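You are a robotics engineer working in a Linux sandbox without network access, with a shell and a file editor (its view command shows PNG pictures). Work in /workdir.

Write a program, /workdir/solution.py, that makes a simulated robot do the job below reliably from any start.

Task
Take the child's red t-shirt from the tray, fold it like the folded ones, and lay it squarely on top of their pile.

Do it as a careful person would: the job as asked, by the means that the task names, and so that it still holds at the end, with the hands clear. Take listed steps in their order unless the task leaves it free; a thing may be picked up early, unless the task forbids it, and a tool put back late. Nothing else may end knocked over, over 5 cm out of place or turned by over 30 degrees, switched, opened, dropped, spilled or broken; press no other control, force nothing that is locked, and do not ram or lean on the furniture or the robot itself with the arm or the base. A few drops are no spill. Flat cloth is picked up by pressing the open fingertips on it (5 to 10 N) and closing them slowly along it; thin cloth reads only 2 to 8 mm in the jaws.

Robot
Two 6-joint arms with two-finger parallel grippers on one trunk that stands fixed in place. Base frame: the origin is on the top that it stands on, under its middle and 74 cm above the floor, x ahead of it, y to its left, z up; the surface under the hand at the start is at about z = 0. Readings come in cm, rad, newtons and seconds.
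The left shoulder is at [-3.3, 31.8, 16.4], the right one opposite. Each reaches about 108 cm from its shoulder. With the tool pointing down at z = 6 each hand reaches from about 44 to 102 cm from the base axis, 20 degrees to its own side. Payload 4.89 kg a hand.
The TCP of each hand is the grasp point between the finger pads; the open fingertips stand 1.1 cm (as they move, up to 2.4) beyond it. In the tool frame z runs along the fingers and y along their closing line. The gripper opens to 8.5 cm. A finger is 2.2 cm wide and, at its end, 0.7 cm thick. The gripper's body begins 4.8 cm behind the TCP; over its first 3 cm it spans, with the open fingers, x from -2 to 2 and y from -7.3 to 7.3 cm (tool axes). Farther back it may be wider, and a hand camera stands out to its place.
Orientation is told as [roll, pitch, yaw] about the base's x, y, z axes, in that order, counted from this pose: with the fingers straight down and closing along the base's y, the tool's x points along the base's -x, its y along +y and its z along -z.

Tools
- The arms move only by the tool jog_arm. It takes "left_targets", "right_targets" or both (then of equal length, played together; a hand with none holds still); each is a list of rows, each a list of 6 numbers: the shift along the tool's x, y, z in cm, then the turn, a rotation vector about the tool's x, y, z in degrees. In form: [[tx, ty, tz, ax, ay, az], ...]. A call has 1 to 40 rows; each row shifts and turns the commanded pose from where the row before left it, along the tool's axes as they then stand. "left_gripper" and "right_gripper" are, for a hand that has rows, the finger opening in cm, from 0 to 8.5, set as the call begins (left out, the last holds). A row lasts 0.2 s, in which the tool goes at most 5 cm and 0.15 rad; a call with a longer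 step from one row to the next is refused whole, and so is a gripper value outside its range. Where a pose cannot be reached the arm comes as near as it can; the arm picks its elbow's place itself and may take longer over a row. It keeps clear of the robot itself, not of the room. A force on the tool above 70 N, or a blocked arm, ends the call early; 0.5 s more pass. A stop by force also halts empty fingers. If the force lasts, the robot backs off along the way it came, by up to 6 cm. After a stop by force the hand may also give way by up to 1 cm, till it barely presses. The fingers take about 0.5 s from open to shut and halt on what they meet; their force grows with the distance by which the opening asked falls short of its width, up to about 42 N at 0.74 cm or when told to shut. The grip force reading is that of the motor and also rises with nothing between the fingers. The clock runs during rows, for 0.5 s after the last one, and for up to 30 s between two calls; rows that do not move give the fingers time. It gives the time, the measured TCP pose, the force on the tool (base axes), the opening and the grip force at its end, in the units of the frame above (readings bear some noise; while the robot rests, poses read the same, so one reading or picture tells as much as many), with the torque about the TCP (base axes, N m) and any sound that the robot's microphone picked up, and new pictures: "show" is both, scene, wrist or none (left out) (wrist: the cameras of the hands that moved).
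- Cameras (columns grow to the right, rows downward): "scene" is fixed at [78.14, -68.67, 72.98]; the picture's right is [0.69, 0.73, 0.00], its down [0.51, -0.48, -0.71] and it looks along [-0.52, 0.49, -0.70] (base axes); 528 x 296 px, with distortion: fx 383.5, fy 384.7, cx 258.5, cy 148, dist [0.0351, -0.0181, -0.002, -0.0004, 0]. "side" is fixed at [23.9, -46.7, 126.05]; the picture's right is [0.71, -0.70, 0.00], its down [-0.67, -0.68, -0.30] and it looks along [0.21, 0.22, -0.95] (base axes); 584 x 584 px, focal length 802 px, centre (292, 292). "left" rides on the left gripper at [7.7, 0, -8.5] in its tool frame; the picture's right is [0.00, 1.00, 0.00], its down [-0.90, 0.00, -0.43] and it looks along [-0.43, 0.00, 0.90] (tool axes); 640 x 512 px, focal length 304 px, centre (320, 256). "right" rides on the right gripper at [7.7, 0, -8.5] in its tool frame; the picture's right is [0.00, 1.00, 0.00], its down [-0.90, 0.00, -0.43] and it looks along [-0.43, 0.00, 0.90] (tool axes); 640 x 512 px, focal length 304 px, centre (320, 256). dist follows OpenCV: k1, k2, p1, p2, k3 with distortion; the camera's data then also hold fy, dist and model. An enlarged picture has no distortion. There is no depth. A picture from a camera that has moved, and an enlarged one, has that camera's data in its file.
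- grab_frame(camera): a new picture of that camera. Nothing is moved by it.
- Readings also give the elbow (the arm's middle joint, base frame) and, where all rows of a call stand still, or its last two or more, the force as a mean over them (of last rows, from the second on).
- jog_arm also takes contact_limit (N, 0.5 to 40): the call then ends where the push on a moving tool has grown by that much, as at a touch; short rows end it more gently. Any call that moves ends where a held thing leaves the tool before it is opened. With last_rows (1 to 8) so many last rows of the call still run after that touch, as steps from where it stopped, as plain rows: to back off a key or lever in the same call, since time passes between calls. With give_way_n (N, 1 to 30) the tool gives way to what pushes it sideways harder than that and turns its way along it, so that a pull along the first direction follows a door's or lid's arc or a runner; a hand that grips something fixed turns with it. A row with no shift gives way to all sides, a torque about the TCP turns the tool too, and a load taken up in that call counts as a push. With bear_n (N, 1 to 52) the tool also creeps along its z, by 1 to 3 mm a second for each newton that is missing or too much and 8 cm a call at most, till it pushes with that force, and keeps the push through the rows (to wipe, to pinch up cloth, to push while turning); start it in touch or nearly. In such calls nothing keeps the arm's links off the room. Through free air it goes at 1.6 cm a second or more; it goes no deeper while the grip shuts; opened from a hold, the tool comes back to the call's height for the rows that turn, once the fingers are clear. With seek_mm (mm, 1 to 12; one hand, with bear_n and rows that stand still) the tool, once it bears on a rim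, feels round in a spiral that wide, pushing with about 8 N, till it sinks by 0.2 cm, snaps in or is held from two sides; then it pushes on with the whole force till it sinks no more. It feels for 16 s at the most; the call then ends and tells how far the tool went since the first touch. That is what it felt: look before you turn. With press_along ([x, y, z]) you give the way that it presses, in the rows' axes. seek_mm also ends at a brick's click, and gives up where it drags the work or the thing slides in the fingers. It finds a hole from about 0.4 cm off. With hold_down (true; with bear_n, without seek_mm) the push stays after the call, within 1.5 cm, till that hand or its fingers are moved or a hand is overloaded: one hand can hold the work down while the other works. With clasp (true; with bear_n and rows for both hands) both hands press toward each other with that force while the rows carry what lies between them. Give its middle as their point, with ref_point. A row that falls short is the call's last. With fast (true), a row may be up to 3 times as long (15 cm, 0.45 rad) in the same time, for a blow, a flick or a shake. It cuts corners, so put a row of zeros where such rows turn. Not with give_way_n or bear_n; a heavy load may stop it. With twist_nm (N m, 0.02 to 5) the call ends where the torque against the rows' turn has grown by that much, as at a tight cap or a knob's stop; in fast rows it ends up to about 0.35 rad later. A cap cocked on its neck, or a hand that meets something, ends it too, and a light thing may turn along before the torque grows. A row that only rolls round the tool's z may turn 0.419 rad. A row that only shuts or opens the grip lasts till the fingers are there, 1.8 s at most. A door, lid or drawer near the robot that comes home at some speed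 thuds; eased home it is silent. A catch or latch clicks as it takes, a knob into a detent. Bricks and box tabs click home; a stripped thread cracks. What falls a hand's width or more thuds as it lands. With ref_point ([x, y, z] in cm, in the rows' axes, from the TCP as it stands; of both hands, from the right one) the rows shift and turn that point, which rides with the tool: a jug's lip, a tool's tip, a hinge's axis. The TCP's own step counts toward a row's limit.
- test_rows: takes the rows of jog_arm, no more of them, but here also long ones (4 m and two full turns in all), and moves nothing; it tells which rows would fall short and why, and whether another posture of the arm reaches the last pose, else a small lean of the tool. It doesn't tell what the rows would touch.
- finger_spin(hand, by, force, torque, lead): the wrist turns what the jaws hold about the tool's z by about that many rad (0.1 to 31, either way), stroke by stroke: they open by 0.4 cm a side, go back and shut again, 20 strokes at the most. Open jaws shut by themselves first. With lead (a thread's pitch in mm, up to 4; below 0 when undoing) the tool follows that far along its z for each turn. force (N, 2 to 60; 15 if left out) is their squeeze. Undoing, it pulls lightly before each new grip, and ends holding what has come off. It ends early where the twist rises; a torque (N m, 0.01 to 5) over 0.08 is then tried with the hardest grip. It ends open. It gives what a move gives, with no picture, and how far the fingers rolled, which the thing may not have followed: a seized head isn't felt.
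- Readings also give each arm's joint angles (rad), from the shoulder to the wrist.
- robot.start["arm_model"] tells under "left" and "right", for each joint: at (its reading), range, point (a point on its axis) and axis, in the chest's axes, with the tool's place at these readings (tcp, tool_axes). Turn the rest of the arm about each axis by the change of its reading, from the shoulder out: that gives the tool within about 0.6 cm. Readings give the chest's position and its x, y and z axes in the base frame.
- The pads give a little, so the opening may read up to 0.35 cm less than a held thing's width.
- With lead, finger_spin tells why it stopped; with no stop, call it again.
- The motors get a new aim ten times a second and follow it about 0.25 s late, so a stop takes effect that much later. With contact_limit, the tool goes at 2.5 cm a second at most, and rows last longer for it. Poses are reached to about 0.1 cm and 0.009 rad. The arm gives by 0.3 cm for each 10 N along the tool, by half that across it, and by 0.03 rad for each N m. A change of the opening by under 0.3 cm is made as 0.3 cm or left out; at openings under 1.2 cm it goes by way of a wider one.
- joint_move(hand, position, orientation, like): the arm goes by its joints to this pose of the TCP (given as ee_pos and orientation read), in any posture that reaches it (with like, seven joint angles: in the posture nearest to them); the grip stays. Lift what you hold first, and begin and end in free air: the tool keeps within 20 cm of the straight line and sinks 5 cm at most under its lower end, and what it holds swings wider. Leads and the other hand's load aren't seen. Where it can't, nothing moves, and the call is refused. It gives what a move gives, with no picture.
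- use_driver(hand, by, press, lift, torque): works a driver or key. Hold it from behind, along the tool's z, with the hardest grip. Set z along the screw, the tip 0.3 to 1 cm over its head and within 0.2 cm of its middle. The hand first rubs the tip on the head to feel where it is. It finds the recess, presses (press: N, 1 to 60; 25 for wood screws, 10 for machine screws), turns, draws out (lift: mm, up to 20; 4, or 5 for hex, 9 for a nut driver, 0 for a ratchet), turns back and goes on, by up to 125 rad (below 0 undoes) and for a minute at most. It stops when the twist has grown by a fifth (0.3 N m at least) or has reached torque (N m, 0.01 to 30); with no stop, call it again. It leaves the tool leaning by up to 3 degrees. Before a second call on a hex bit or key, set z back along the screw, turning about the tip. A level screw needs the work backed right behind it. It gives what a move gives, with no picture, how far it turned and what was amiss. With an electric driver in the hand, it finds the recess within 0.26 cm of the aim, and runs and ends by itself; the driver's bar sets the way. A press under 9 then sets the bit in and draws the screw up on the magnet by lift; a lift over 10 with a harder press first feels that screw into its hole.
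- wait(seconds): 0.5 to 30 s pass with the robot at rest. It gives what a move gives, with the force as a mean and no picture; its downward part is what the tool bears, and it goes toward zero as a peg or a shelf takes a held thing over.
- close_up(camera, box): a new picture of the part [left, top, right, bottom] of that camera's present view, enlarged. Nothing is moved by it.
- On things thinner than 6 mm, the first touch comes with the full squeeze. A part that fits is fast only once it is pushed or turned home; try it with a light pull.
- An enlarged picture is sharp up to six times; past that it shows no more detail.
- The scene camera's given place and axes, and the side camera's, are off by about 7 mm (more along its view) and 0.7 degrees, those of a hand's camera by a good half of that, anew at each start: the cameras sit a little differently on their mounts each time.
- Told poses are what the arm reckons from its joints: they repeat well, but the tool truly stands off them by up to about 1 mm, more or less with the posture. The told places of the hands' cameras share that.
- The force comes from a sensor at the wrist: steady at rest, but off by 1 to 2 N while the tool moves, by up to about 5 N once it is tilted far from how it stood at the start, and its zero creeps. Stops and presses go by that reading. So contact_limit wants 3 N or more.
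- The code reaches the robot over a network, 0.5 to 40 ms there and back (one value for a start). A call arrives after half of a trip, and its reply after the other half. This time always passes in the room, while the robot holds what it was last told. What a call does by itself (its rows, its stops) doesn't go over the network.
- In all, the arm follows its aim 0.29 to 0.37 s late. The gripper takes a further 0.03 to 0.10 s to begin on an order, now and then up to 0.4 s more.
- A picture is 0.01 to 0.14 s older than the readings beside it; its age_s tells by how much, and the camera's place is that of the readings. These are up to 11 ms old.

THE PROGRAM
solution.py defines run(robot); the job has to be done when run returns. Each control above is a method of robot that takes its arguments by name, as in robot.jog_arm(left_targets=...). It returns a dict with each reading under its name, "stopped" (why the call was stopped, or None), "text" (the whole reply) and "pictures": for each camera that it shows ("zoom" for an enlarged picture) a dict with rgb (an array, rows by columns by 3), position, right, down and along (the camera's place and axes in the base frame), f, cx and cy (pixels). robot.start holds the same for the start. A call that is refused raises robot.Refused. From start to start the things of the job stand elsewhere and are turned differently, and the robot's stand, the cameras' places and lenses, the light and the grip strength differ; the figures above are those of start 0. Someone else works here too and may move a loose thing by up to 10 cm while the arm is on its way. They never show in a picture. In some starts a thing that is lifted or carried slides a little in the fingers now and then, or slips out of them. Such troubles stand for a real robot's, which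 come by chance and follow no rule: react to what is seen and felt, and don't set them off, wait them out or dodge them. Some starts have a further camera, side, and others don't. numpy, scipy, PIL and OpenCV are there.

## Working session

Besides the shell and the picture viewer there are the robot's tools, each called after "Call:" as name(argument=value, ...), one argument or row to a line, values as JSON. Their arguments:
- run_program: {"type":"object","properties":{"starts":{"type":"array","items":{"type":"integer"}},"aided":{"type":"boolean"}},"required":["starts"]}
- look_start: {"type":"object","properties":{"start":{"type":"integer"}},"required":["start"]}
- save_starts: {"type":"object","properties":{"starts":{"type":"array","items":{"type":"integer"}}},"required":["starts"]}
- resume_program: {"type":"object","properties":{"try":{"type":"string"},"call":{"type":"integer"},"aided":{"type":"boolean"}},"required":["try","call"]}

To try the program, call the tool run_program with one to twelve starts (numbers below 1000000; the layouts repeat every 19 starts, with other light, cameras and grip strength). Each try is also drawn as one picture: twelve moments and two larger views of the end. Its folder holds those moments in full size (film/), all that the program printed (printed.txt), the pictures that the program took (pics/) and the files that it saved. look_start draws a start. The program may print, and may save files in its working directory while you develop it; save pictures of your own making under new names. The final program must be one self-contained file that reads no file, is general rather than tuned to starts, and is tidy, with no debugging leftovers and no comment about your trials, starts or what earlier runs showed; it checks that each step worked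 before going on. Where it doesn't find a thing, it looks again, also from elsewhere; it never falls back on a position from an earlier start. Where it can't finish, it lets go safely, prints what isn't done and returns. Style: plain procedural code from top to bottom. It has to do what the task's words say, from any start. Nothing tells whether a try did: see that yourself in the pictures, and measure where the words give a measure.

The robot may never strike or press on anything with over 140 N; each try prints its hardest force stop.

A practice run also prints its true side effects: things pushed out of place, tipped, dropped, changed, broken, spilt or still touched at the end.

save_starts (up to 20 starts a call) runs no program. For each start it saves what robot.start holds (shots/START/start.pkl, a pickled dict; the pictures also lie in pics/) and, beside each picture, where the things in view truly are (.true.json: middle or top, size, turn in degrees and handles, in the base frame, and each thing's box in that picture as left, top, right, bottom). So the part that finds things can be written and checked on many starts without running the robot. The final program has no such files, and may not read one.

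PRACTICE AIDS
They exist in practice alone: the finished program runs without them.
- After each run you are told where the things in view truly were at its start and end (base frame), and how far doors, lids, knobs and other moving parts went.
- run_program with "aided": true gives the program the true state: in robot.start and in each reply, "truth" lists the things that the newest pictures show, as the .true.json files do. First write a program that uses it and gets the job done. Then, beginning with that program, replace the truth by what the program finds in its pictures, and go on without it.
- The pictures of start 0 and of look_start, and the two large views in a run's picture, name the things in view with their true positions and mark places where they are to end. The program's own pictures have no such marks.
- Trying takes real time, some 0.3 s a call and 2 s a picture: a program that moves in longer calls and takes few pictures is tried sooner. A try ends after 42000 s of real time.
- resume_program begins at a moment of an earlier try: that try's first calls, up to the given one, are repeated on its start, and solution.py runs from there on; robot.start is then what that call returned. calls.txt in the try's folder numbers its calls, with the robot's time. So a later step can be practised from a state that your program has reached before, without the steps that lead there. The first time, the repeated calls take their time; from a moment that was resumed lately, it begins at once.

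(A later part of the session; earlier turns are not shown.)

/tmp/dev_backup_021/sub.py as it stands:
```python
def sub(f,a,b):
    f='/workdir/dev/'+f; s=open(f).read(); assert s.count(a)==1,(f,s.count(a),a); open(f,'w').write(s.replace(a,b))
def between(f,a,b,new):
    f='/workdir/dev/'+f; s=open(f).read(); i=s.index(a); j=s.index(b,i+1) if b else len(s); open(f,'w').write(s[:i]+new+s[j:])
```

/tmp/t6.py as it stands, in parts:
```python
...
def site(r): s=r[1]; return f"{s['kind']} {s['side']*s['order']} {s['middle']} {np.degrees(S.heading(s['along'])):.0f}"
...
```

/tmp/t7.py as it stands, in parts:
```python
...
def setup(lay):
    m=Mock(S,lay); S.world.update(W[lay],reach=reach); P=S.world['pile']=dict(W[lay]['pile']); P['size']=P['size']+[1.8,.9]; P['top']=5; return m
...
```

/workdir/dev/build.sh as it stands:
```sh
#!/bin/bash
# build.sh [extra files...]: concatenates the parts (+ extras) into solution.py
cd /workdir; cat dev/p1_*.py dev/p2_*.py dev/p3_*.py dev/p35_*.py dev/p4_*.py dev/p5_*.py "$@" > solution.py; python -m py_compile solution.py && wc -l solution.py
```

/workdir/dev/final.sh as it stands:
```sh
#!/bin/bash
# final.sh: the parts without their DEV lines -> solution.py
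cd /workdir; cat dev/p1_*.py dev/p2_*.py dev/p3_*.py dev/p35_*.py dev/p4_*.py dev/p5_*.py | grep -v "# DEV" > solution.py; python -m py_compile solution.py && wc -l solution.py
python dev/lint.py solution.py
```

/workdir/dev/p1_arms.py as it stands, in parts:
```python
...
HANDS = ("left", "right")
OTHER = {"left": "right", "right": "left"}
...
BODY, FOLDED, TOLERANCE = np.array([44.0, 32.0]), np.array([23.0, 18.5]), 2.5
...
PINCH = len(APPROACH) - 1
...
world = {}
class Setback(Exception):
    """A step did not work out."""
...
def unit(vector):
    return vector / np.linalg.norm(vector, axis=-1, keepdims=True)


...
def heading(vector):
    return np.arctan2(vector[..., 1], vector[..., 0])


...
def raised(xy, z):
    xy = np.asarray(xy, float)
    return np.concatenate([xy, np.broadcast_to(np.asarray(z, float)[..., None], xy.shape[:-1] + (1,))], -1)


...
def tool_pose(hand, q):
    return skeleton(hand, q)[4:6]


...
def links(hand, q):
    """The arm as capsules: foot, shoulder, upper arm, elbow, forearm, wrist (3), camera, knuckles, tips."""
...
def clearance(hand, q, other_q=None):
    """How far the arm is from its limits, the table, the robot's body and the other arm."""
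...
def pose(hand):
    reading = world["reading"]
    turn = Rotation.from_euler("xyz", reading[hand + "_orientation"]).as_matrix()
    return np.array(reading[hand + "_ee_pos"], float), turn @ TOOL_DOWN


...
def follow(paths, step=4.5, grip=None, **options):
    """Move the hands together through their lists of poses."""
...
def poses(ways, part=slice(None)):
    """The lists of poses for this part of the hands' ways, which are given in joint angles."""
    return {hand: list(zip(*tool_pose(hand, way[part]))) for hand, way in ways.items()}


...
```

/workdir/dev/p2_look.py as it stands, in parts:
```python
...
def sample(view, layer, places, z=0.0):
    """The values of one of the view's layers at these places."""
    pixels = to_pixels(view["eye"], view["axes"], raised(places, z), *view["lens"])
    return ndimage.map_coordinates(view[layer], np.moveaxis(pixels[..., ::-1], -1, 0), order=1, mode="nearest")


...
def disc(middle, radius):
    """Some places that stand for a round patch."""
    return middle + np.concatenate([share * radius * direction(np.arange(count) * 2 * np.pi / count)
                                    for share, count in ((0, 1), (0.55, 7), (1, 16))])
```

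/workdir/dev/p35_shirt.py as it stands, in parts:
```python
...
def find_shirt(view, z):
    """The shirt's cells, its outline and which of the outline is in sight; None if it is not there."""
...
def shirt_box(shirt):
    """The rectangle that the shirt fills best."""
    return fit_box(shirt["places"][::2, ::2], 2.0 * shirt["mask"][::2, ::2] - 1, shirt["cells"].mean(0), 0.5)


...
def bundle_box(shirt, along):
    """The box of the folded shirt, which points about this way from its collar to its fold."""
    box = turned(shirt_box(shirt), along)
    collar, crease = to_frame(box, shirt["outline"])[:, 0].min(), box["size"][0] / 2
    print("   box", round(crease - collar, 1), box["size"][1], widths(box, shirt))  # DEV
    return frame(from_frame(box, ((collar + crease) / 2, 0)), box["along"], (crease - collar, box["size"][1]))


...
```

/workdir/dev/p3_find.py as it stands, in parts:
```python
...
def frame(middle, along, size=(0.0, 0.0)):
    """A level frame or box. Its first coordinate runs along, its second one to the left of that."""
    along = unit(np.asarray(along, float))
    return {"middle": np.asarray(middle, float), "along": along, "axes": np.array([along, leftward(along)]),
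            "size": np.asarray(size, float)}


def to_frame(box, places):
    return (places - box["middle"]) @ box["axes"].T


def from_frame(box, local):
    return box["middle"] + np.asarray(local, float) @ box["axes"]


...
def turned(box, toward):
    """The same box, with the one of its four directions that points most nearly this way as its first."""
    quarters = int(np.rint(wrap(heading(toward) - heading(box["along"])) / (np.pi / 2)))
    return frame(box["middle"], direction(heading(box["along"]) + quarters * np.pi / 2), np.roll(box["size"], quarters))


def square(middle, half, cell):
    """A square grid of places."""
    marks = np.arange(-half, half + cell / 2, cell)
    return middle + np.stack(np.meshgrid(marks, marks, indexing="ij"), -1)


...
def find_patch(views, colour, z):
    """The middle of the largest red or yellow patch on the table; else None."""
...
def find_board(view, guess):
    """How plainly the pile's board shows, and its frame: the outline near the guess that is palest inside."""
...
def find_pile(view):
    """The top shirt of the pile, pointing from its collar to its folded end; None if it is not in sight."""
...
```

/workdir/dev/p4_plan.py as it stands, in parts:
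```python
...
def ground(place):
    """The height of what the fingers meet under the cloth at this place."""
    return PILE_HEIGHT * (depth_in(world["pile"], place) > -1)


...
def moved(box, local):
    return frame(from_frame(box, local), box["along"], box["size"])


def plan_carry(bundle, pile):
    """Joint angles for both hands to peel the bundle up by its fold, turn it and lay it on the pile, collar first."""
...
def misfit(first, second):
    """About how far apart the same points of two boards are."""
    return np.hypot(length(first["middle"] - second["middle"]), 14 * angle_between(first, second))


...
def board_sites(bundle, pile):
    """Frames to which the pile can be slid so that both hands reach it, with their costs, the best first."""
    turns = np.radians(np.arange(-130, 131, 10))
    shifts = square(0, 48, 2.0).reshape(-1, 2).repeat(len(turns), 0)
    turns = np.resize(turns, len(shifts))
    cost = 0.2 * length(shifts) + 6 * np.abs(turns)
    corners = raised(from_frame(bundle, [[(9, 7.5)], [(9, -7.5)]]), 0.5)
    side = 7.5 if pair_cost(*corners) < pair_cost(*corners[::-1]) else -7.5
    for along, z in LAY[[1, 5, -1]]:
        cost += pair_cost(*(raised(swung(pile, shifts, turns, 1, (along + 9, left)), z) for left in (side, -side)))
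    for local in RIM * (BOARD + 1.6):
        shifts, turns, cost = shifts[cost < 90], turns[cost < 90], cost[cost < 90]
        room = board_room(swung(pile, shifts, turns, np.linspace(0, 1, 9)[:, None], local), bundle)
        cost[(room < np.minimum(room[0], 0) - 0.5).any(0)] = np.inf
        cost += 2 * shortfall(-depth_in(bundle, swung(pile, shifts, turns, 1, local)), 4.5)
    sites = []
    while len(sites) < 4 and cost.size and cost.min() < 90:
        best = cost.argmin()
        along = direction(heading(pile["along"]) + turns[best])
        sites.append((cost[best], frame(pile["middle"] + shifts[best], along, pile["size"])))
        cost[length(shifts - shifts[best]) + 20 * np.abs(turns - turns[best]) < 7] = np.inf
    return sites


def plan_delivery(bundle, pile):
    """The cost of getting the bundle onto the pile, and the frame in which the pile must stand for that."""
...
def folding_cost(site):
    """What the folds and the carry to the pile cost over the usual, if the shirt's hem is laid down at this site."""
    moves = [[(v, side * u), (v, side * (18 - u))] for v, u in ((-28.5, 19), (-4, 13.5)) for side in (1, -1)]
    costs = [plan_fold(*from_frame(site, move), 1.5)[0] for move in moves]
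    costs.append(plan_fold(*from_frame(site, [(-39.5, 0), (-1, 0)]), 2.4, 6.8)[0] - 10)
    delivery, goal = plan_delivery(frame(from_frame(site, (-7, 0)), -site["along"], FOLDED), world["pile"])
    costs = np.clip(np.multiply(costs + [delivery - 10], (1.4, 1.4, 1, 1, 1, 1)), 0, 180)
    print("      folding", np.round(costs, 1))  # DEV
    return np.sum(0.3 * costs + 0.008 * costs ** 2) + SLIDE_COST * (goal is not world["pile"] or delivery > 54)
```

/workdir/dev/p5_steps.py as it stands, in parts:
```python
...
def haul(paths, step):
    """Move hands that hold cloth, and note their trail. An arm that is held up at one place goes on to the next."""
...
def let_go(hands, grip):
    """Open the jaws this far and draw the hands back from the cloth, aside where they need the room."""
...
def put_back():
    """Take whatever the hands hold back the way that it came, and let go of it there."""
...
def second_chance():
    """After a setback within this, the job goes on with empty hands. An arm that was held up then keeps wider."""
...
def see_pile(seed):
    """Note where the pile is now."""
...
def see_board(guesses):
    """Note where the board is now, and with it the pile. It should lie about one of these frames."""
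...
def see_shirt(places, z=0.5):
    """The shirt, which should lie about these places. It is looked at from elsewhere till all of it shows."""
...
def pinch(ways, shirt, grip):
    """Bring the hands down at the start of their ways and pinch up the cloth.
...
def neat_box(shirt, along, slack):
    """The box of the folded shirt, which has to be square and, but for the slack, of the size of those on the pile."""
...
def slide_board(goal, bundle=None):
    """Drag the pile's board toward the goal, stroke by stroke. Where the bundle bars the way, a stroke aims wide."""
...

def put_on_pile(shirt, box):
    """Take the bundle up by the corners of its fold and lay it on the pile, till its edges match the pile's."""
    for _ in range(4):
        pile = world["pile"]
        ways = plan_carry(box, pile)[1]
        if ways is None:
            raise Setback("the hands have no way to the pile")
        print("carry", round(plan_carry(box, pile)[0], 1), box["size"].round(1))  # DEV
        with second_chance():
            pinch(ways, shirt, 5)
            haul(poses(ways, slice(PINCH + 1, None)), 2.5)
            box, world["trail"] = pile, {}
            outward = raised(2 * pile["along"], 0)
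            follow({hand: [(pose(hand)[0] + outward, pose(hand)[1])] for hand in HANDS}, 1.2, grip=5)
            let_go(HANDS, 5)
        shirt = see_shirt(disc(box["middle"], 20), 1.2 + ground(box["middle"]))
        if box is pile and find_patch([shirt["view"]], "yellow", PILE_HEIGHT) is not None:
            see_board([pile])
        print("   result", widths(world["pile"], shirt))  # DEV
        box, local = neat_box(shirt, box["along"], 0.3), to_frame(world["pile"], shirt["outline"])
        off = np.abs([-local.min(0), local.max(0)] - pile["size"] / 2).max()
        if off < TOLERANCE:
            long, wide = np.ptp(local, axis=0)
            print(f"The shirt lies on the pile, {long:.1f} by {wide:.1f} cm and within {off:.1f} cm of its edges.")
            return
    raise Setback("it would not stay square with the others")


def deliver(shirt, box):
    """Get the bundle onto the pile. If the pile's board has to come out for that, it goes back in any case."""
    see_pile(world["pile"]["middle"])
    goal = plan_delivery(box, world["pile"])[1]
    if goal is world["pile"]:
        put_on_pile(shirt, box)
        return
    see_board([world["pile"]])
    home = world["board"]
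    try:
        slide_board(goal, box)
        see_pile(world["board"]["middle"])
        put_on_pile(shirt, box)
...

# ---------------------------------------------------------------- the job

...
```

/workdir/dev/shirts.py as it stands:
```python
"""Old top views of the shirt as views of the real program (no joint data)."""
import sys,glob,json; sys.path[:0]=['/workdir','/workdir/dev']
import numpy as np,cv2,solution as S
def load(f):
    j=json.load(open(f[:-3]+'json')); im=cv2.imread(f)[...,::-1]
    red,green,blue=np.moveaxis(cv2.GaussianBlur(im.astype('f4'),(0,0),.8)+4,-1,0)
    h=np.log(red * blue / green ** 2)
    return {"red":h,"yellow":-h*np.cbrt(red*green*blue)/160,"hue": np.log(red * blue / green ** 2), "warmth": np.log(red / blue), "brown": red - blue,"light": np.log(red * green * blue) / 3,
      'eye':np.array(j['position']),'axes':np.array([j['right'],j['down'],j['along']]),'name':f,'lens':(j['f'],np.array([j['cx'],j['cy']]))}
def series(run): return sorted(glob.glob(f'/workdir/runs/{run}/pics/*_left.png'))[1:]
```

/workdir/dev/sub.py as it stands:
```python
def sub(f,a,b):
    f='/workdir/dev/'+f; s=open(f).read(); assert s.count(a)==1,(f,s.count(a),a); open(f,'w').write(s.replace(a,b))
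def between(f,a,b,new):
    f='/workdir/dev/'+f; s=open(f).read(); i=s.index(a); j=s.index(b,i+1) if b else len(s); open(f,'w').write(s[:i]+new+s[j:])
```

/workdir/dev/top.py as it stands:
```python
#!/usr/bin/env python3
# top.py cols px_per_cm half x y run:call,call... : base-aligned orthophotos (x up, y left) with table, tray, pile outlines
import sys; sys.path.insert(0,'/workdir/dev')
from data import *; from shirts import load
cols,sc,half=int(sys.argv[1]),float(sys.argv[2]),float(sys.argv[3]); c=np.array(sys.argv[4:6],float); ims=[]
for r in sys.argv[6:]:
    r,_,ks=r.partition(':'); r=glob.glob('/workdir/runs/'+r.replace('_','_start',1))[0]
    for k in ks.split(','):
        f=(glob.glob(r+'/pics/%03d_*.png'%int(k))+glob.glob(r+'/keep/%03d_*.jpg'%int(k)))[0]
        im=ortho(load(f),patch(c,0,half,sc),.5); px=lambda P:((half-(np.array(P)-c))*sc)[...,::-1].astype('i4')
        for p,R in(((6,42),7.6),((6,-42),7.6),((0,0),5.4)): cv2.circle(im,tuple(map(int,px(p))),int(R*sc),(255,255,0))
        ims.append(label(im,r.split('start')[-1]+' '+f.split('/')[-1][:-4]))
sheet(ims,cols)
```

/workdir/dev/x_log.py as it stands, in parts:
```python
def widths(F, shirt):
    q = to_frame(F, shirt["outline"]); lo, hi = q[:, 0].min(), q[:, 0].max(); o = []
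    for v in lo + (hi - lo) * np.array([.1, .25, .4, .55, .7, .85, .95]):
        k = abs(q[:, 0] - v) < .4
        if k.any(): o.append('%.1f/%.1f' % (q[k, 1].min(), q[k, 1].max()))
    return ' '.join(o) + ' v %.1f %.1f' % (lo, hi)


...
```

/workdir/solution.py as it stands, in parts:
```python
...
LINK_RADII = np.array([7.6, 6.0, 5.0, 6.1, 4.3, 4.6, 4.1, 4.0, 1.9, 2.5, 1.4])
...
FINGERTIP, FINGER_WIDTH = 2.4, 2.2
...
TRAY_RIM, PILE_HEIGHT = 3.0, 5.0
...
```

```bash
cd /workdir; sed -n 150,225p dev/p4_plan.py; sed -n 308,318p dev/p4_plan.py; cat > dev/t/n2.py <<'EOF'
from t7 import *
from shirts import load
S.shown=lambda v,p,z=0:np.ones(p.shape[:-1],bool)
def V(r,k): return dict(load(glob.glob(f'/workdir/runs/044_start{r}/pics/{k:03}_*.png')[0]),hand='left')
d=lambda F:(F['middle'].round(1).tolist(),round(float(np.degrees(S.heading(F['along']))),1),F['size'].round(1).tolist())
def lean(ways): return {h:np.degrees(np.arccos(-S.tool_pose(h,w)[1][:,2,2].clip(-1,1))).round().astype(int).tolist() for h,w in ways.items()}
if __name__=='__main__':
  setup(733%19)
  for k in (163,201):
    v=V(733,k); P=S.find_pile(v); print(k,'eye',v['eye'].round(0),d(P),'board',*(lambda r:(round(r[0],2),d(r[1])))(S.find_board(v,P)))
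  S.world['pile']=P
  sh=S.find_shirt(V(733,161),1.2); b=S.shirt_box(sh); print(d(b),V(733,161)['eye'].round())
  B=P
  for k in (221,232,241,251):
    v=V(733,k); s=S.find_shirt(v,6.2); f,B=S.find_board(v,dict(S.turned(S.shirt_box(s),B['along'])))
    l=S.to_frame(B,s['outline']); print(k,'eye',S.to_frame(B,v['eye'][:2]).round(0),v['eye'][2].round(),round(f,2),d(B),l.min(0).round(1),l.max(0).round(1),S.find_patch([v],'yellow',5))
    if k==221: l=S.to_frame(P,s['outline']); print('  vs pile',l.min(0).round(1),l.max(0).round(1))
EOF
cd dev/t; python n2.py; cd ../..; python dev/top.py 4 6 34 -38 30 044_733:161,178,189,199,201,205,221
```

```text
    the closing line and of twist. Each place has a stiffness against each of the three kinds of notch.
    """
    flip, side, ahead, twist = np.meshgrid([1, -1], np.arange(-5, 6), np.arange(-5, 6), np.arange(-6, 7), indexing="ij")
    for tip, closing, wanted, stiff in zip(tips, closings, aheads, stiffness):
        axes = leaning(closing + (flip < 0) * np.pi, side * NOTCH, flip * wanted + ahead * NOTCH, twist * NOTCH)
        q = joints_for(hand, tip - FINGERTIP * axes[..., 2], axes)
        cost = stiff[0] * side ** 2.0 + stiff[1] * ahead ** 2 + stiff[2] * twist ** 2
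        usable = (cost < 52) & (np.abs(q[..., 5]) < 2.6) & np.isfinite(q).all(-1)
        cost[usable] += crowding(clearance(hand, q[usable]))
        yield q, np.where(usable & (cost < 100), cost, np.inf)


def cheapest_way(hand, grid, other_way):
    """The cheapest sequence of postures in which the orientation changes by a notch at most, and its cost.

    The shoulder cannot turn through straight behind, so all postures keep to one side of that.
    """
    totals, toll = [], 0.3
    pan_side = np.sign(np.nansum([q[..., 0].flat[cost.argmin()] for q, cost in grid]))
    for (q, cost), other_q in zip(grid, other_way):
        before = totals[-1] if totals else np.zeros(cost.shape)
        for axis in (1, 2, 3):
            before = np.minimum(before, ndimage.minimum_filter1d(before, 3, axis, mode="nearest") + toll)
        total = np.where(pan_side * q[..., 0] > -2.4, before + cost, np.inf)
        usable = np.isfinite(total)
        if not usable.any():
            return np.inf, None
        if other_q is not None:
            arm = pick(links(hand, q[usable]), slice(2, None))
            total[usable] += crowding(gap(arm, links(OTHER[hand], other_q)) - world["keep_off"])
        totals.append(total)
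    cells = np.moveaxis(np.indices(totals[0].shape), 0, -1)
    tolls, way = 0, []
    for total, (q, _) in zip(totals[::-1], grid[::-1]):
        cell = np.unravel_index((total + tolls).argmin(), total.shape)
        way.insert(0, q[cell])
        steps = np.abs(cells - cell)
        tolls = np.where((steps.max(-1) > 1) | (steps[..., 0] > 0), np.inf, toll * steps.sum(-1))
    return totals[-1].min(), np.array(way)


def plan(paths):
    """The cost and the joint angles for the hands along their paths; None if there are none. An idle arm is parked."""
    grids = {hand: list(postures(hand, *path)) for hand, path in paths.items()}
    ways = {hand: itertools.repeat(None if hand in paths else PARKED) for hand in HANDS}
    costs = {}
    for hand in list(paths) * len(paths):
        costs[hand], ways[hand] = cheapest_way(hand, grids[hand], ways[OTHER[hand]])
        if ways[hand] is None:
            return np.inf, None
    for hand in paths:
        other_way = ways[OTHER[hand]] if OTHER[hand] in paths else PARKED
        if clearance(hand, ways[hand], other_way).min() < 0 or np.abs(np.diff(ways[hand], axis=0)).max() > 1.2:
            return np.inf, None
    return sum(costs.values()), {hand: ways[hand] for hand in paths}


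def stiffness_along(count, air, end):
    """Stiff at the pinch, where both fingertips must touch, and as given in the air and at the end."""
    stiffness = np.tile(np.array(air, float), (count, 1))
    stiffness[:PINCH + 2] = [0.3, 0.5, 0.3]
    stiffness[PINCH - 1:PINCH + 1] = [3.5, 99, 4]
    stiffness[-3:] = end
    return stiffness


def plan_stroke(kind, tips, pinching=True):
    """The cost and the joint angles for both hands along the ways of their fingertips, which may begin with a pinch."""
    count = tips.shape[1]
    closings = np.unwrap(heading(tips[0] - tips[1])) + (0 if kind == "hem" else np.pi / 2)
    at_end = [0.4, 0.4, 0.6 if kind == "hem" else 0.03]
    stiffness = stiffness_along(count + (0 if pinching else PINCH + 2), [0.08, 0.08, 0.02], at_end)
    return plan({hand: (way, closings, np.zeros(count), stiffness[-count:]) for hand, way in zip(HANDS, tips)})


def sites_for(kind, sense):
    print("   planned", round(cost, 1))  # DEV
    return ways and (ways, site)


def plan_course(courses, half):
    """The cost and the joint angles for the best of these courses of the fingertips.

    Both hands go this far to the course's sides, or else one keeps to it, by preference one that is out.
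    """
    teams = [dict(zip(HANDS, (side, -side))) for side in (half, -half)] if half else [{hand: 0} for hand in HANDS]
    choices = [(np.inf, None)]
163 eye [-22.  51.  46.] ([-22.8, 51.1], 30.0, [23.0, 19.2]) board 0.99 ([-22.8, 51.7], 29.0, [28.0, 24.0])
201 eye [-23.  28.  46.] ([-22.6, 26.8], 16.0, [23.0, 19.2]) board 0.95 ([-22.7, 27.5], 13.4, [28.0, 24.0])
([-55.0, 23.8], 50.0, [18.0, 21.5]) [-38.  23.  54.]
221 eye [ 1. -3.] 46.0 0.74 ([-24.2, 30.0], 14.0, [28.0, 24.0]) [-11.7 -11.4] [11.9  7.9] None
  vs pile [-12.4  -7.7] [10.9 11. ]
232 eye [10.  8.] 46.0 0.68 ([-23.9, 30.2], 13.0, [28.0, 24.0]) [-11.2 -11. ] [12.4  8.3] None
241 eye [ 0. -0.] 46.0 0.62 ([-27.0, 39.0], -5.5, [28.0, 24.0]) [-11.7 -11.2] [12.1  7.8] None
251 eye [ 3. 17.] 46.0 0.58 ([-18.7, 45.5], 31.6, [28.0, 24.0]) [-11.3  -5.1] [12. 14.] None
```

View /tmp/m.png

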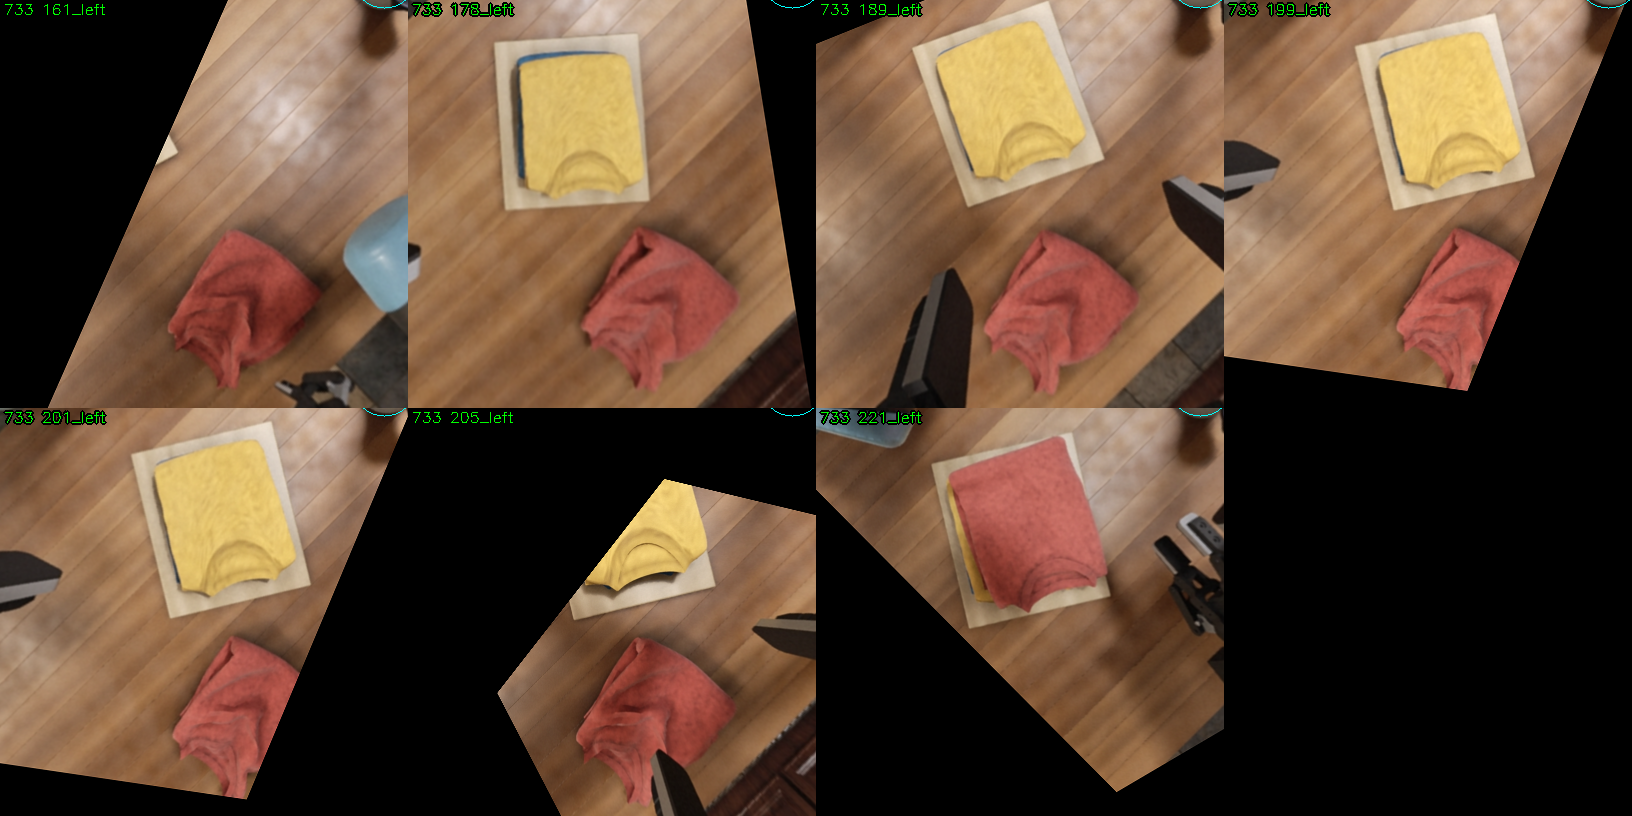

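```bash
cd /workdir; cat > dev/t/n3.py <<'EOF'
from n2 import *
r,kp,kb,toward={'a':(733,201,161,(1,-1)),'b':(728,162,160,(1,-1))}[sys.argv[1]]
setup(r%19); P=S.world['pile']=S.find_pile(V(r,kp)); sh=S.find_shirt(V(r,kb),1.2); B=S.bundle_box(sh,S.unit(np.array(toward,float))); print(d(P),d(B))
pickle.dump((P,B),open(f'/tmp/case{r}.pkl','wb'))
for sh in [(0,0),(.4,0),(-.4,0),(0,.4),(0,-.4)]:
  c,w=S.plan_carry(B,S.moved(P,sh)); print(sh,c)
  if w:
    for h in w:
        tcp,ax=S.tool_pose(h,w[h]); L=S.links(h,w[h]); low=np.minimum(L[0],L[1])[...,2]-L[2]
        print(h,lean(w)[h]); print('  end z',(ax[-1,:2,2]@P['axes'].T).round(2),ax[-1,2,2].round(2),'y',(ax[-1,:2,1]@P['axes'].T).round(2),ax[-1,2,1].round(2),'low',low[-1].round(1))
        print('  room',S.clearance(h,w[h],w[S.OTHER[h]]).round(1).tolist())
    break
if r==728:
  for c,G in S.board_sites(B,P): print(round(c,1),d(G),S.plan_carry(B,G)[0])
EOF
cd dev/t; python n3.py a > /tmp/a.txt & cd dev/t; python n3.py b; wait; cat /tmp/a.txt; ls /workdir/runs/044_start733/film
```

```text
([-22.2, 47.3], 26.0, [22.8, 18.6]) ([-51.4, 26.1], -49.0, [23.9, 17.0])
(0, 0) 129.4629764744385
left [0, 0, 0, 0, 0, 0, 0, 0, 0, 0, 0, 0, 0, 0, 0, 0, 0, 0, 0, 0, 15, 15, 15, 15, 21, 21, 15, 21, 21]
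  end z [0.25 0.26] -0.93 y [0.97 0.  ] 0.26 low [-7.6 10.4 11.4 48.1 29.1 28.8 27.2 13.1 18.7 10.5  6.3]
  room [4.3, 4.3, 4.3, 0.5, 0.5, 3.4, 2.6, 4.9, 4.1, 3.7, 3.7, 3.7, 3.7, 4.3, 5.2, 5.9, 2.8, 5.9, 5.9, 5.6, 5.9, 5.2, 5.8, 4.8, 5.3, 2.5, 2.0, 2.8, 1.2]
right [21, 21, 21, 15, 15, 21, 21, 33, 33, 33, 33, 33, 33, 33, 33, 33, 21, 33, 52, 69, 69, 64, 64, 60, 52, 47, 45, 47, 41]
  end z [0.29 0.6 ] -0.75 y [-0.84 -0.22] -0.5 low [-7.6 10.4 11.4 38.2 15.5 15.2 14.2 11.  10.7  7.8  4.8]
  room [4.3, 4.3, 4.3, 0.5, 0.5, 3.4, 2.6, 4.9, 4.1, 3.7, 3.7, 3.7, 3.7, 4.3, 5.2, 3.8, 2.6, 4.5, 4.5, 0.5, 0.1, 3.8, 2.8, 3.8, 4.3, 2.5, 2.0, 0.9, 0.1]
17.5 ([-18.2, 27.3], 26.0, [22.8, 18.6]) inf
19.7 ([-20.2, 35.3], 16.0, [22.8, 18.6]) inf
20.2 ([-14.2, 25.3], 36.0, [22.8, 18.6]) inf
21.0 ([-14.2, 15.3], 36.0, [22.8, 18.6]) inf
([-22.6, 26.8], 16.0, [23.0, 19.2]) ([-55.5, 24.3], -40.0, [23.0, 18.0])
(0, 0) 81.70628277522484
left [0, 0, 0, 0, 0, 0, 15, 0, 0, 0, 0, 0, 0, 0, 0, 0, 0, 0, 0, 0, 0, 0, 0, 0, 0, 0, 0, 0]
  end z [0. 0.] -1.0 y [ 1. -0.] 0.0 low [-7.6 10.4 11.4 43.7 28.8 28.5 29.  13.9 17.5 12.4  7.5]
  room [3.2, 3.2, 3.2, 3.2, 3.1, 2.6, 3.1, 4.3, 3.7, 3.3, 3.3, 3.3, 3.3, 4.2, 5.3, 5.9, 3.5, 1.9, 2.9, 5.9, 5.9, 5.9, 5.9, 5.9, 5.9, 5.9, 5.9, 3.4]
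right [15, 15, 15, 15, 15, 15, 21, 33, 33, 33, 33, 33, 33, 33, 33, 33, 21, 15, 21, 33, 33, 33, 47, 47, 61, 61, 64, 69]
  end z [0.88 0.31] -0.35 y [-0.43  0.25] -0.87 low [-7.6 10.4 11.4 39.   7.7  7.4  7.   6.5  6.3  2.6  2.3]
  room [3.2, 3.2, 3.2, 3.2, 2.7, 2.6, 3.1, 4.3, 3.7, 3.3, 3.3, 3.3, 3.3, 4.2, 5.3, 5.1, 3.5, 1.9, 2.9, 3.4, 3.9, 3.1, 4.3, 2.3, 3.4, 1.9, 1.0, 0.5]
00_0s.png
01_22s.png
02_50s.png
03_96s.png
04_117s.png
05_184s.png
06_228s.png
07_287s.png
08_340s.png
09_404s.png
10_501s.png
11_565s.pngbash: cd: dev/t: No such file or directory
```

```bash
cd /workdir/dev; cat > /tmp/e1.py <<'EOF'
from sub import *
f='p4_plan.py'
sub(f,'''Each place has a stiffness against each of the three kinds of notch.
''','''Each place has a stiffness against each of the three kinds of notch.
    Near the table and the pile the knuckles have to stay higher than the fingertips.
''')
sub(f,'''        usable = (cost < 52) & (np.abs(q[..., 5]) < 2.6) & np.isfinite(q).all(-1)
''','''        knuckles = tip[2] - (FINGERTIP + 6) * axes[..., 2, 2] - 5 * np.abs(axes[..., 2, 1]) - LINK_RADII[9]
        usable = (cost < 52) & (np.abs(q[..., 5]) < 2.6) & np.isfinite(q).all(-1)
        usable &= knuckles > min(tip[2] - 0.5, PILE_HEIGHT + 1)
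''')
EOF
PYTHONPATH=. python /tmp/e1.py; cd ..; dev/final.sh; sed -i 's/while len(sites) < 4 and/while len(sites) < 14 and/; s/20 \* np.abs(turns - turns\[best\]) < 7\]/25 * np.abs(turns - turns[best]) < 12]/' solution.py; cat > dev/t/n4.py <<'EOF'
from n2 import *
r=int(sys.argv[1]); setup(r%19); P,B=pickle.load(open(f'/tmp/case{r}.pkl','rb')); S.world['pile']=P
for c,G in S.board_sites(B,P):
    t=time.time(); k,w=S.plan_carry(B,G); print(r,round(c,1),d(G)[:2],round(k,1),w and [(v[4],max(v),v[-1]) for v in lean(w).values()],round(time.time()-t,1),flush=True)
EOF
cd dev/t; python n4.py 733 > /tmp/a.txt & cd /workdir/dev/t; python n4.py 728; wait; cat /tmp/a.txt; sed -n 226,310p /workdir/dev/p4_plan.py
```

```text
1733 solution.py
unused top: set()
728 17.5 ([-18.2, 27.3], 26.0) inf None 1.1
728 19.7 ([-20.2, 35.3], 16.0) inf None 1.3
728 21.0 ([-14.2, 15.3], 36.0) inf None 1.3
728 21.7 ([-26.2, 1.3], -24.0) 39.0 [(0, 0, 0), (15, 33, 0)] 1.6
728 23.0 ([-16.2, 19.3], 16.0) inf None 1.0
728 23.3 ([-14.2, 23.3], 46.0) inf None 1.0
728 24.8 ([-18.2, 23.3], -4.0) 131.3 [(0, 15, 15), (15, 61, 52)] 1.4
728 25.0 ([-20.2, 11.3], -14.0) 50.4 [(0, 0, 0), (15, 33, 15)] 1.5
728 25.4 ([-22.2, 41.3], -4.0) inf None 0.9
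728 25.5 ([-30.2, 1.3], -44.0) 41.0 [(0, 30, 30), (15, 33, 15)] 1.5
728 26.8 ([-24.2, 9.3], -34.0) 43.3 [(0, 0, 0), (15, 33, 15)] 1.5
728 29.7 ([-24.2, 37.3], 36.0) inf None 1.0
728 34.5 ([-22.2, 37.3], -24.0) inf None 0.9
728 53.1 ([-26.2, 37.3], -44.0) 98.6 [(0, 15, 15), (15, 52, 52)] 1.4
733 14.1 ([-20.6, 26.8], 16.0) inf None 1.0
733 14.4 ([-24.6, 2.8], -4.0) 24.5 [(0, 15, 0), (15, 33, 0)] 1.9
733 16.8 ([-28.6, 2.8], -24.0) 22.9 [(0, 15, 0), (15, 33, 15)] 1.4
733 17.1 ([-24.6, 10.8], -14.0) 29.7 [(0, 15, 0), (15, 33, 21)] 1.4
733 17.3 ([-16.6, 24.8], 36.0) inf None 1.0
733 18.1 ([-22.6, 34.8], 6.0) inf None 0.8
733 18.7 ([-26.6, -5.2], -14.0) 27.3 [(0, 21, 15), (15, 33, 0)] 1.6
733 19.0 ([-14.6, 16.8], 46.0) inf None 1.2
733 19.3 ([-28.6, 6.8], -44.0) 24.5 [(0, 15, 0), (15, 33, 15)] 1.3
733 19.6 ([-20.6, 22.8], -4.0) 78.8 [(0, 15, 15), (15, 52, 52)] 1.4
733 20.2 ([-20.6, 10.8], -34.0) 34.3 [(0, 15, 0), (15, 33, 21)] 1.6
733 20.5 ([-10.6, 16.8], 26.0) inf None 1.1
733 22.2 ([-18.6, 34.8], 26.0) inf None 0.9
733 22.4 ([-18.6, 14.8], 16.0) 49.4 [(0, 15, 0), (15, 41, 41)] 1.5


def sites_for(kind, sense):
    """The sites at which the arms can make a kind of stroke, with their costs, the best first.

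    They are worked out once. The cost includes the site's outlook: roughly what the rest of the job costs from there.
    """
    if (kind, sense) not in world["sites"]:
        lines, sites = stroke_lines(kind, STROKES[kind]["span"], sense), []
        for cost, site in best_sites(kind, STROKES[kind]["span"], sense):
            if kind != "relay":
                cost += 0.2 * plan_stroke(kind, raised(from_frame(site, lines[..., :2]), lines[..., 2]), False)[0]
            if cost < DEAD_END:
                rest = folding_cost(site) if kind == "hem" else outlook(hem_options(site)) if kind == "sleeves" else 0
                sites.append((cost + rest, dict(site, outlook=rest)))
        world["sites"][kind, sense] = sorted(sites, key=lambda site: site[0])
    return world["sites"][kind, sense]


def outlook(options):
    return min([DEAD_END] + [option[0] for option in options])


def pass_options(kind, grips, span, side=0, count=None):
    """The ways of both hands' fingertips from the grips through a stroke, with cost and site, the best first.

    The first grip is to end on the stroke's left (side 1), on its right (-1) or on either (0).
    So many of the best sites are tried.
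    """
    lifts = np.array([raised(grip, ground(grip)) + np.outer(APPROACH + (4.5, 9, 13.5), UP) for grip in grips])
    options = []
    for sense, order in [(sense, order) for sense in (1, -1) for order in (1, -1) if side in (0, sense * order)]:
        starts, lines = lifts[::order], stroke_lines(kind, span, sense)
        pinch_cost = tangle_cost(*starts[:, 0]) + sum(reach_cost(*task)[PINCH] for task in zip(HANDS, starts))
        for cost, site in sites_for(kind, sense)[:count] if pinch_cost < 60 else ():
            strokes = raised(from_frame(site, lines[..., :2]), lines[..., 2])
            route, route_cost = carry_route(starts[:, -1], strokes[:, 0], span)
            if pinch_cost + route_cost < 80:
                tips = np.concatenate([starts, route[:, 1:-1], strokes], 1)
                site = dict(site, kind=kind, side=sense * order, order=order)
                options.append((cost + pinch_cost + route_cost, tips, site))
    return sorted(options, key=lambda option: option[0])


def hem_options(site):
    """The options for the pass by the hem, once the shirt has been laid down at this site by its sleeves."""
    (along, left), = STROKES["sleeves"]["both"]
    return pass_options("hem", from_frame(site, [(along, -left), (along, left)]), STROKES["hem"]["span"], 1, 5)


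def relay_options(grips, span, side):
    """The options for a relay, the best first. Their sites hold the options for the pass that is to follow."""
    options = []
    for cost, tips, site in pass_options("relay", grips, span):
        onward = pass_options("sleeves", tips[::site["order"], -1, :2], span, side, 3)
        options.append((cost + outlook(onward), tips, dict(site, outlook=outlook(onward), onward=onward)))
    return sorted(options, key=lambda option: option[0])


def best_pass(options, look_ahead=True):
    """The cost, the joint angles and the site of the option that the arms can best follow and go on from."""
    best = np.inf, None, None
    for rough_cost, tips, site in options[:40]:
        if best[0] < rough_cost + 5:
            break
        cost, ways = plan_stroke(site["kind"], tips)
        print("   option" if look_ahead else "      option", round(rough_cost, 1), site["kind"], site["side"] * site["order"], site["middle"], round(np.degrees(heading(site["along"]))), "dp", round(cost, 1))  # DEV
        cost = rough_cost + 0.5 * cost if cost < 200 else np.inf
        if look_ahead and site["kind"] != "hem" and cost < best[0]:
            onward = site["onward"] if site["kind"] == "relay" else hem_options(site)
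            cost += min(best_pass(onward[:4], False)[0], DEAD_END) - site["outlook"]
        best = min(best, (cost, ways, site), key=lambda choice: choice[0])
    return best if np.isfinite(best[0]) else (np.inf, None, None)


def plan_pass(kind, grips, span, side):
    """Joint angles for both hands to pinch the grips, carry the shirt and lay it down, and the site; else None.

    Where the mast stands between the shirt and all good sites, the plan is for a relay instead: the
    shirt is put down where the hands can take hold of it by its sleeves anew and go on.
    """
    cost, ways, site = best_pass(pass_options(kind, grips, span, side))
    if cost > DEAD_END / 2 and kind == "sleeves":
        relay = best_pass(relay_options(grips, span, side))
        cost, ways, site = relay if relay[0] < min(cost - 40, DEAD_END) or ways is None else (cost, ways, site)
```

```bash
cd /workdir/dev; cat > /tmp/e1.py <<'EOF'
from sub import *
f='p4_plan.py'
sub(f,'while len(sites) < 4 and','while len(sites) < 10 and')
sub(f,'20 * np.abs(turns - turns[best]) < 7]','25 * np.abs(turns - turns[best]) < 12]')
sub(f,'''    delivery, goal = plan_delivery(frame(from_frame(site, (-7, 0)), -site["along"], FOLDED), world["pile"])
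''','''    delivery, goal = plan_delivery(frame(from_frame(site, (-7, 0)), -site["along"], FOLDED - (0, 1)), world["pile"])
''')
f='p5_steps.py'
s=open(f).read(); a=s.index('def put_on_pile'); b=s.index('# ---------------------------------------------------------------- the job')
s=s[:a]+'''def put_on_pile(shirt, box):
    """Take the bundle up by the corners of its fold and lay it on the pile. Gives the shirt and its box anew.

    If the pile's top shirt shows beside it, the pile may have been moved, and is looked for again.
    """
    pile = world["pile"]
    with second_chance():
        ways = plan_carry(box, pile)[1]
        if ways is None:
            raise Setback("the hands have no way to the pile")
        print("carry", round(plan_carry(box, pile)[0], 1), box["size"].round(1))  # DEV
        pinch(ways, shirt, 5)
        haul(poses(ways, slice(PINCH + 1, None)), 2.5)
        box, world["trail"] = pile, {}
        outward = raised(2 * pile["along"], 0)
        follow({hand: [(pose(hand)[0] + outward, pose(hand)[1])] for hand in HANDS}, 1.2, grip=5)
        let_go(HANDS, 5)
    shirt = see_shirt(disc(box["middle"], 20), 1.2 + ground(box["middle"]))
    if box is not pile and not ground(box["middle"]):
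        see_pile(pile["middle"])
    elif (sample(shirt["view"], "yellow", square(pile["middle"], 20, 1.0), PILE_HEIGHT) > 0.25).sum() > 30:
        see_board([pile])
    print("   result", widths(world["pile"], shirt))  # DEV
    return shirt, neat_box(shirt, box["along"], 0.3)


def deliver(shirt, box):
    """Get the bundle onto the pile, edge on edge. If the pile's board has to come out, it goes back in any case."""
    see_pile(world["pile"]["middle"])
    home = None
    try:
        for _ in range(5):
            goal = world["pile"] if ground(box["middle"]) else plan_delivery(box, world["pile"])[1]
            if goal is not world["pile"]:
                see_board([world["pile"]])
                home = home or world["board"]
                slide_board(goal, box)
                see_pile(world["board"]["middle"])
            shirt, box = put_on_pile(shirt, box)
            local = to_frame(world["pile"], shirt["outline"])
            off = np.abs([-local.min(0), local.max(0)] - world["pile"]["size"] / 2).max()
            if off < TOLERANCE:
                break
        else:
            raise Setback("it would not come to lie square with the others")
    finally:
        if world["trail"]:
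            put_back()
        if home:
            slide_board(home)
    long, wide = np.ptp(local, axis=0)
    print(f"The shirt lies on the pile, {long:.1f} by {wide:.1f} cm and within {off:.1f} cm of its edges.")
    world["undone"] = "putting the pile back in its place"
    if home and misfit(world["board"], home) > 4.5:
        raise Setback("its board would not slide back")


'''+s[b:]
open(f,'w').write(s)
EOF
PYTHONPATH=. python /tmp/e1.py; cd ..; dev/build.sh dev/x_log.py; cat > dev/t/n5.py <<'EOF'
from n2 import *
for r,k in [('043_start722',157),('043_start723',163),('043_start724',225),('043_start725',245),('043_start726',159),('043_start727',261),('044_start729',218),('044_start730',161),('044_start731',160),('044_start732',154),('044_start733',221),('044_start733',232)]:
    setup(int(r[-3:])%19); v=dict(load(glob.glob(f'/workdir/runs/{r}/pics/{k:03}_*.png')[0]),hand='left'); m=S.find_shirt(v,6.2)['cells'].mean(0)
    print(r,k,(S.sample(v,'yellow',S.square(m,20,1.),5)>.25).sum())
EOF
cd dev/t; python n5.py; (timeout 560 python t6.py 6 5 8 > /tmp/a.txt 2>&1 &) ; timeout 560 python t6.py 11 18 7; cat /tmp/a.txt
```

```text
1800 solution.py
043_start722 157 0
043_start723 163 0
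043_start724 225 0
043_start725 245 0
043_start726 159 0
043_start727 261 0
044_start729 218 7
044_start730 161 1
044_start731 160 0
044_start732 154 0
044_start733 221 12
044_start733 232 25
```

```bash
cd /workdir; pkill -f t6.py; sed -i 's/PILE_HEIGHT) > 0.25).sum() > 30:/PILE_HEIGHT) > 0.25).sum() > 20:/' dev/p5_steps.py; dev/final.sh; cp solution.py dev/old/final045.py; grep -c DEV solution.py
```

```text
1741 solution.py
unused top: set()
0
```

Call:
run_program(
  starts=[747,752,740,746,738,735],
)

```text
start 747: the program ran to its end; ended at 782 s after 302 calls; force stops 0; side effects: none; picture: runs/045_start747/film.png
truly, at the start (base frame, cm): small red t-shirt middle [35.6, -1.0, 3.9], its own corners (two of the hem, then the upper outer ends) [[38.4, 2.6, 0.7], [35.0, 0.2, 0.5], [27.2, 0.9, 0.5], [44.1, -6.9, 0.5]], the middle of its top edge [32.7, -5.8, 1.1], 20% lying open; wash tray middle [35.7, -1.8, 1.6], turned 135.0 degrees
truly, at the end (base frame, cm): small red t-shirt middle [-22.3, 47.4, 6.4], its own corners (two of the hem, then the upper outer ends) [[-27.7, 41.1, 6.5], [-31.8, 47.4, 6.1], [-26.9, 48.5, 6.7], [-20.8, 39.7, 6.7]], the middle of its top edge [-31.9, 43.0, 5.1], 28% lying open; folded t-shirt middle [-21.8, 47.4, 3.9], turned 116.0 degrees; folded t-shirt middle [-21.8, 48.1, 1.8], turned 113.0 degrees; linen board middle [-22.0, 47.9, 0.4], turned 113.0 degrees
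Trying again, because the hands have no way to the pile.
The shirt lies on the pile, 22.3 by 21.1 cm and within 1.7 cm of its edges.

start 752: the program ran to its end; ended at 628 s after 227 calls; force stops 0; side effects: none; picture: runs/045_start752/film.png
truly, at the start (base frame, cm): small red t-shirt middle [31.3, 0.3, 3.9], its own corners (two of the hem, then the upper outer ends) [[34.9, 3.3, 0.7], [31.1, 1.6, 0.5], [23.5, 3.9, 0.5], [38.5, -7.2, 0.5]], the middle of its top edge [27.6, -3.7, 1.1], 20% lying open; wash tray middle [31.3, -0.4, 1.6], turned 122.0 degrees
truly, at the end (base frame, cm): small red t-shirt middle [-22.9, 51.0, 6.3], its own corners (two of the hem, then the upper outer ends) [[-28.2, 45.3, 5.9], [-30.7, 48.8, 5.9], [-29.1, 55.8, 6.6], [-23.8, 44.3, 6.6]], the middle of its top edge [-32.4, 45.7, 5.1], 27% lying open; folded t-shirt middle [-22.9, 50.7, 3.9], turned 122.0 degrees; folded t-shirt middle [-23.4, 51.7, 1.8], turned 119.0 degrees; linen board middle [-23.1, 51.2, 0.4], turned 120.0 degrees
The shirt lies on the pile, 23.0 by 19.4 cm and within 0.7 cm of its edges.

start 740: the program ran to its end; ended at 504 s after 206 calls; force stops 0; side effects: none; picture: runs/045_start740/film.png
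truly, at the start (base frame, cm): small red t-shirt middle [59.2, -20.6, 3.9], its own corners (two of the hem, then the upper outer ends) [[62.9, -17.8, 0.7], [59.1, -19.3, 0.5], [51.6, -16.7, 0.5], [66.1, -28.4, 0.5]], the middle of its top edge [55.3, -24.5, 1.1], 20% lying open
truly, at the end (base frame, cm): small red t-shirt middle [16.8, 20.1, 6.3], its own corners (two of the hem, then the upper outer ends) [[14.4, 12.2, 6.1], [12.1, 18.5, 6.2], [13.3, 22.5, 6.7], [15.5, 11.3, 6.2]], the middle of its top edge [6.6, 13.3, 5.0], 29% lying open; folded t-shirt middle [16.1, 20.0, 3.9], turned 131.0 degrees; folded t-shirt middle [15.4, 21.0, 1.8], turned 129.0 degrees; linen board middle [15.9, 20.4, 0.4], turned 130.0 degrees
The shirt lies on the pile, 23.5 by 18.4 cm and within 1.2 cm of its edges.

start 746: the program ran to its end; ended at 1891 s after 669 calls; force stops 0; side effects: wash pile was pushed out of place; picture: runs/045_start746/film.png
truly, at the start (base frame, cm): small red t-shirt middle [66.8, -28.7, 3.9], its own corners (two of the hem, then the upper outer ends) [[69.9, -25.3, 0.7], [66.4, -27.4, 0.5], [58.6, -26.2, 0.5], [74.9, -35.2, 0.5]], the middle of its top edge [63.7, -33.2, 1.1], 21% lying open; folded t-shirt middle [21.0, 15.4, 3.9], turned 155.0 degrees; folded t-shirt middle [20.4, 15.7, 1.8], turned 153.0 degrees; linen board middle [20.6, 15.7, 0.4], turned 154.0 degrees
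truly, at the end (base frame, cm): small red t-shirt middle [40.0, -13.6, 0.6], its own corners (two of the hem, then the upper outer ends) [[43.5, 13.8, 0.2], [22.2, -8.2, 0.2], [26.6, -24.9, 0.5], [64.4, -12.6, 0.1]], the middle of its top edge [47.2, -30.5, 0.2], 80% lying open; wash tray middle [13.3, -22.0, 1.7], turned 82.0 degrees
Trying again, because the pinch missed the cloth.
Trying again, because the left hand did not get where it was to go (stopped in row 4 (left hand): the held thing left the tool; the commanded pose is now the measured one).
Starting over, because the folded shirt is not shaped like the others.
Trying again, because the hands have no way to spread the shirt from where it lies.
Trying again, because the cloth slipped from the fingers.
Trying again, because the hands have no way to spread the shirt from where it lies.
Trying again, because the hands have no way to spread the shirt from where it lies.
Trying again, because the shirt is not where it was.
Starting over, because a sleeve would not stay folded in.
Trying again, because the pinch missed the cloth.
Trying again, because the pinch missed the cloth.
Trying again, because the pinch missed the cloth.
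Trying again, because the hands have no way to spread the shirt from where it lies.
Trying again, because the hands have no way to spread the shirt from where it lies.
Trying again, because the left hand did not get where it was to go (out of reach).
Trying again, because the left hand did not get where it was to go (stopped in row 5 (left hand): the held thing left the tool; the commanded pose is now the measured one).
Trying again, because the shirt is not where it was.
Trying again, because the pinch missed the cloth.
Not done: folding the shirt and laying it on the pile, because the shirt is not where it was.

start 738: the program ran to its end; ended at 566 s after 220 calls; force stops 0; side effects: none; picture: runs/045_start738/film.png
truly, at the start (base frame, cm): small red t-shirt middle [32.5, -1.0, 3.9], its own corners (two of the hem, then the upper outer ends) [[34.4, 3.2, 0.7], [31.7, 0.0, 0.5], [23.9, -1.1, 0.5], [42.2, -4.8, 0.5]], the middle of its top edge [30.9, -6.3, 1.1], 20% lying open; wash tray middle [32.8, -1.7, 1.6], turned 148.0 degrees
truly, at the end (base frame, cm): small red t-shirt middle [-21.7, 51.5, 6.3], its own corners (two of the hem, then the upper outer ends) [[-24.7, 46.9, 6.7], [-26.2, 48.7, 5.8], [-27.8, 53.2, 6.0], [-21.6, 43.5, 5.8]], the middle of its top edge [-30.9, 44.4, 5.1], 27% lying open; folded t-shirt middle [-22.2, 50.9, 3.9], turned 133.0 degrees; folded t-shirt middle [-22.8, 51.7, 1.8], turned 130.0 degrees; linen board middle [-22.4, 51.3, 0.4], turned 132.0 degrees
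The shirt lies on the pile, 23.3 by 19.6 cm and within 0.8 cm of its edges.

start 735: the program ran to its end; ended at 789 s after 315 calls; force stops 0; side effects: none; picture: runs/045_start735/film.png
truly, at the start (base frame, cm): small red t-shirt middle [37.1, -2.6, 3.9], its own corners (two of the hem, then the upper outer ends) [[40.7, 0.4, 0.7], [36.9, -1.3, 0.5], [29.3, 0.9, 0.5], [44.4, -10.0, 0.5]], the middle of its top edge [33.5, -6.7, 1.1], 21% lying open; wash tray middle [37.2, -3.4, 1.6], turned 123.0 degrees
truly, at the end (base frame, cm): small red t-shirt middle [-15.7, 49.5, 6.3], its own corners (two of the hem, then the upper outer ends) [[-15.5, 41.8, 6.1], [-21.6, 44.4, 6.7], [-21.5, 52.8, 6.1], [-15.9, 42.2, 6.3]], the middle of its top edge [-23.0, 40.9, 5.1], 27% lying open; folded t-shirt middle [-16.0, 48.5, 3.9], turned 148.0 degrees; folded t-shirt middle [-16.3, 48.5, 1.8], turned 145.0 degrees; linen board middle [-16.4, 48.9, 0.4], turned 147.0 degrees
Trying again, because the left hand did not get where it was to go (out of reach).
The shirt lies on the pile, 22.9 by 19.0 cm and within 0.3 cm of its edges.
```

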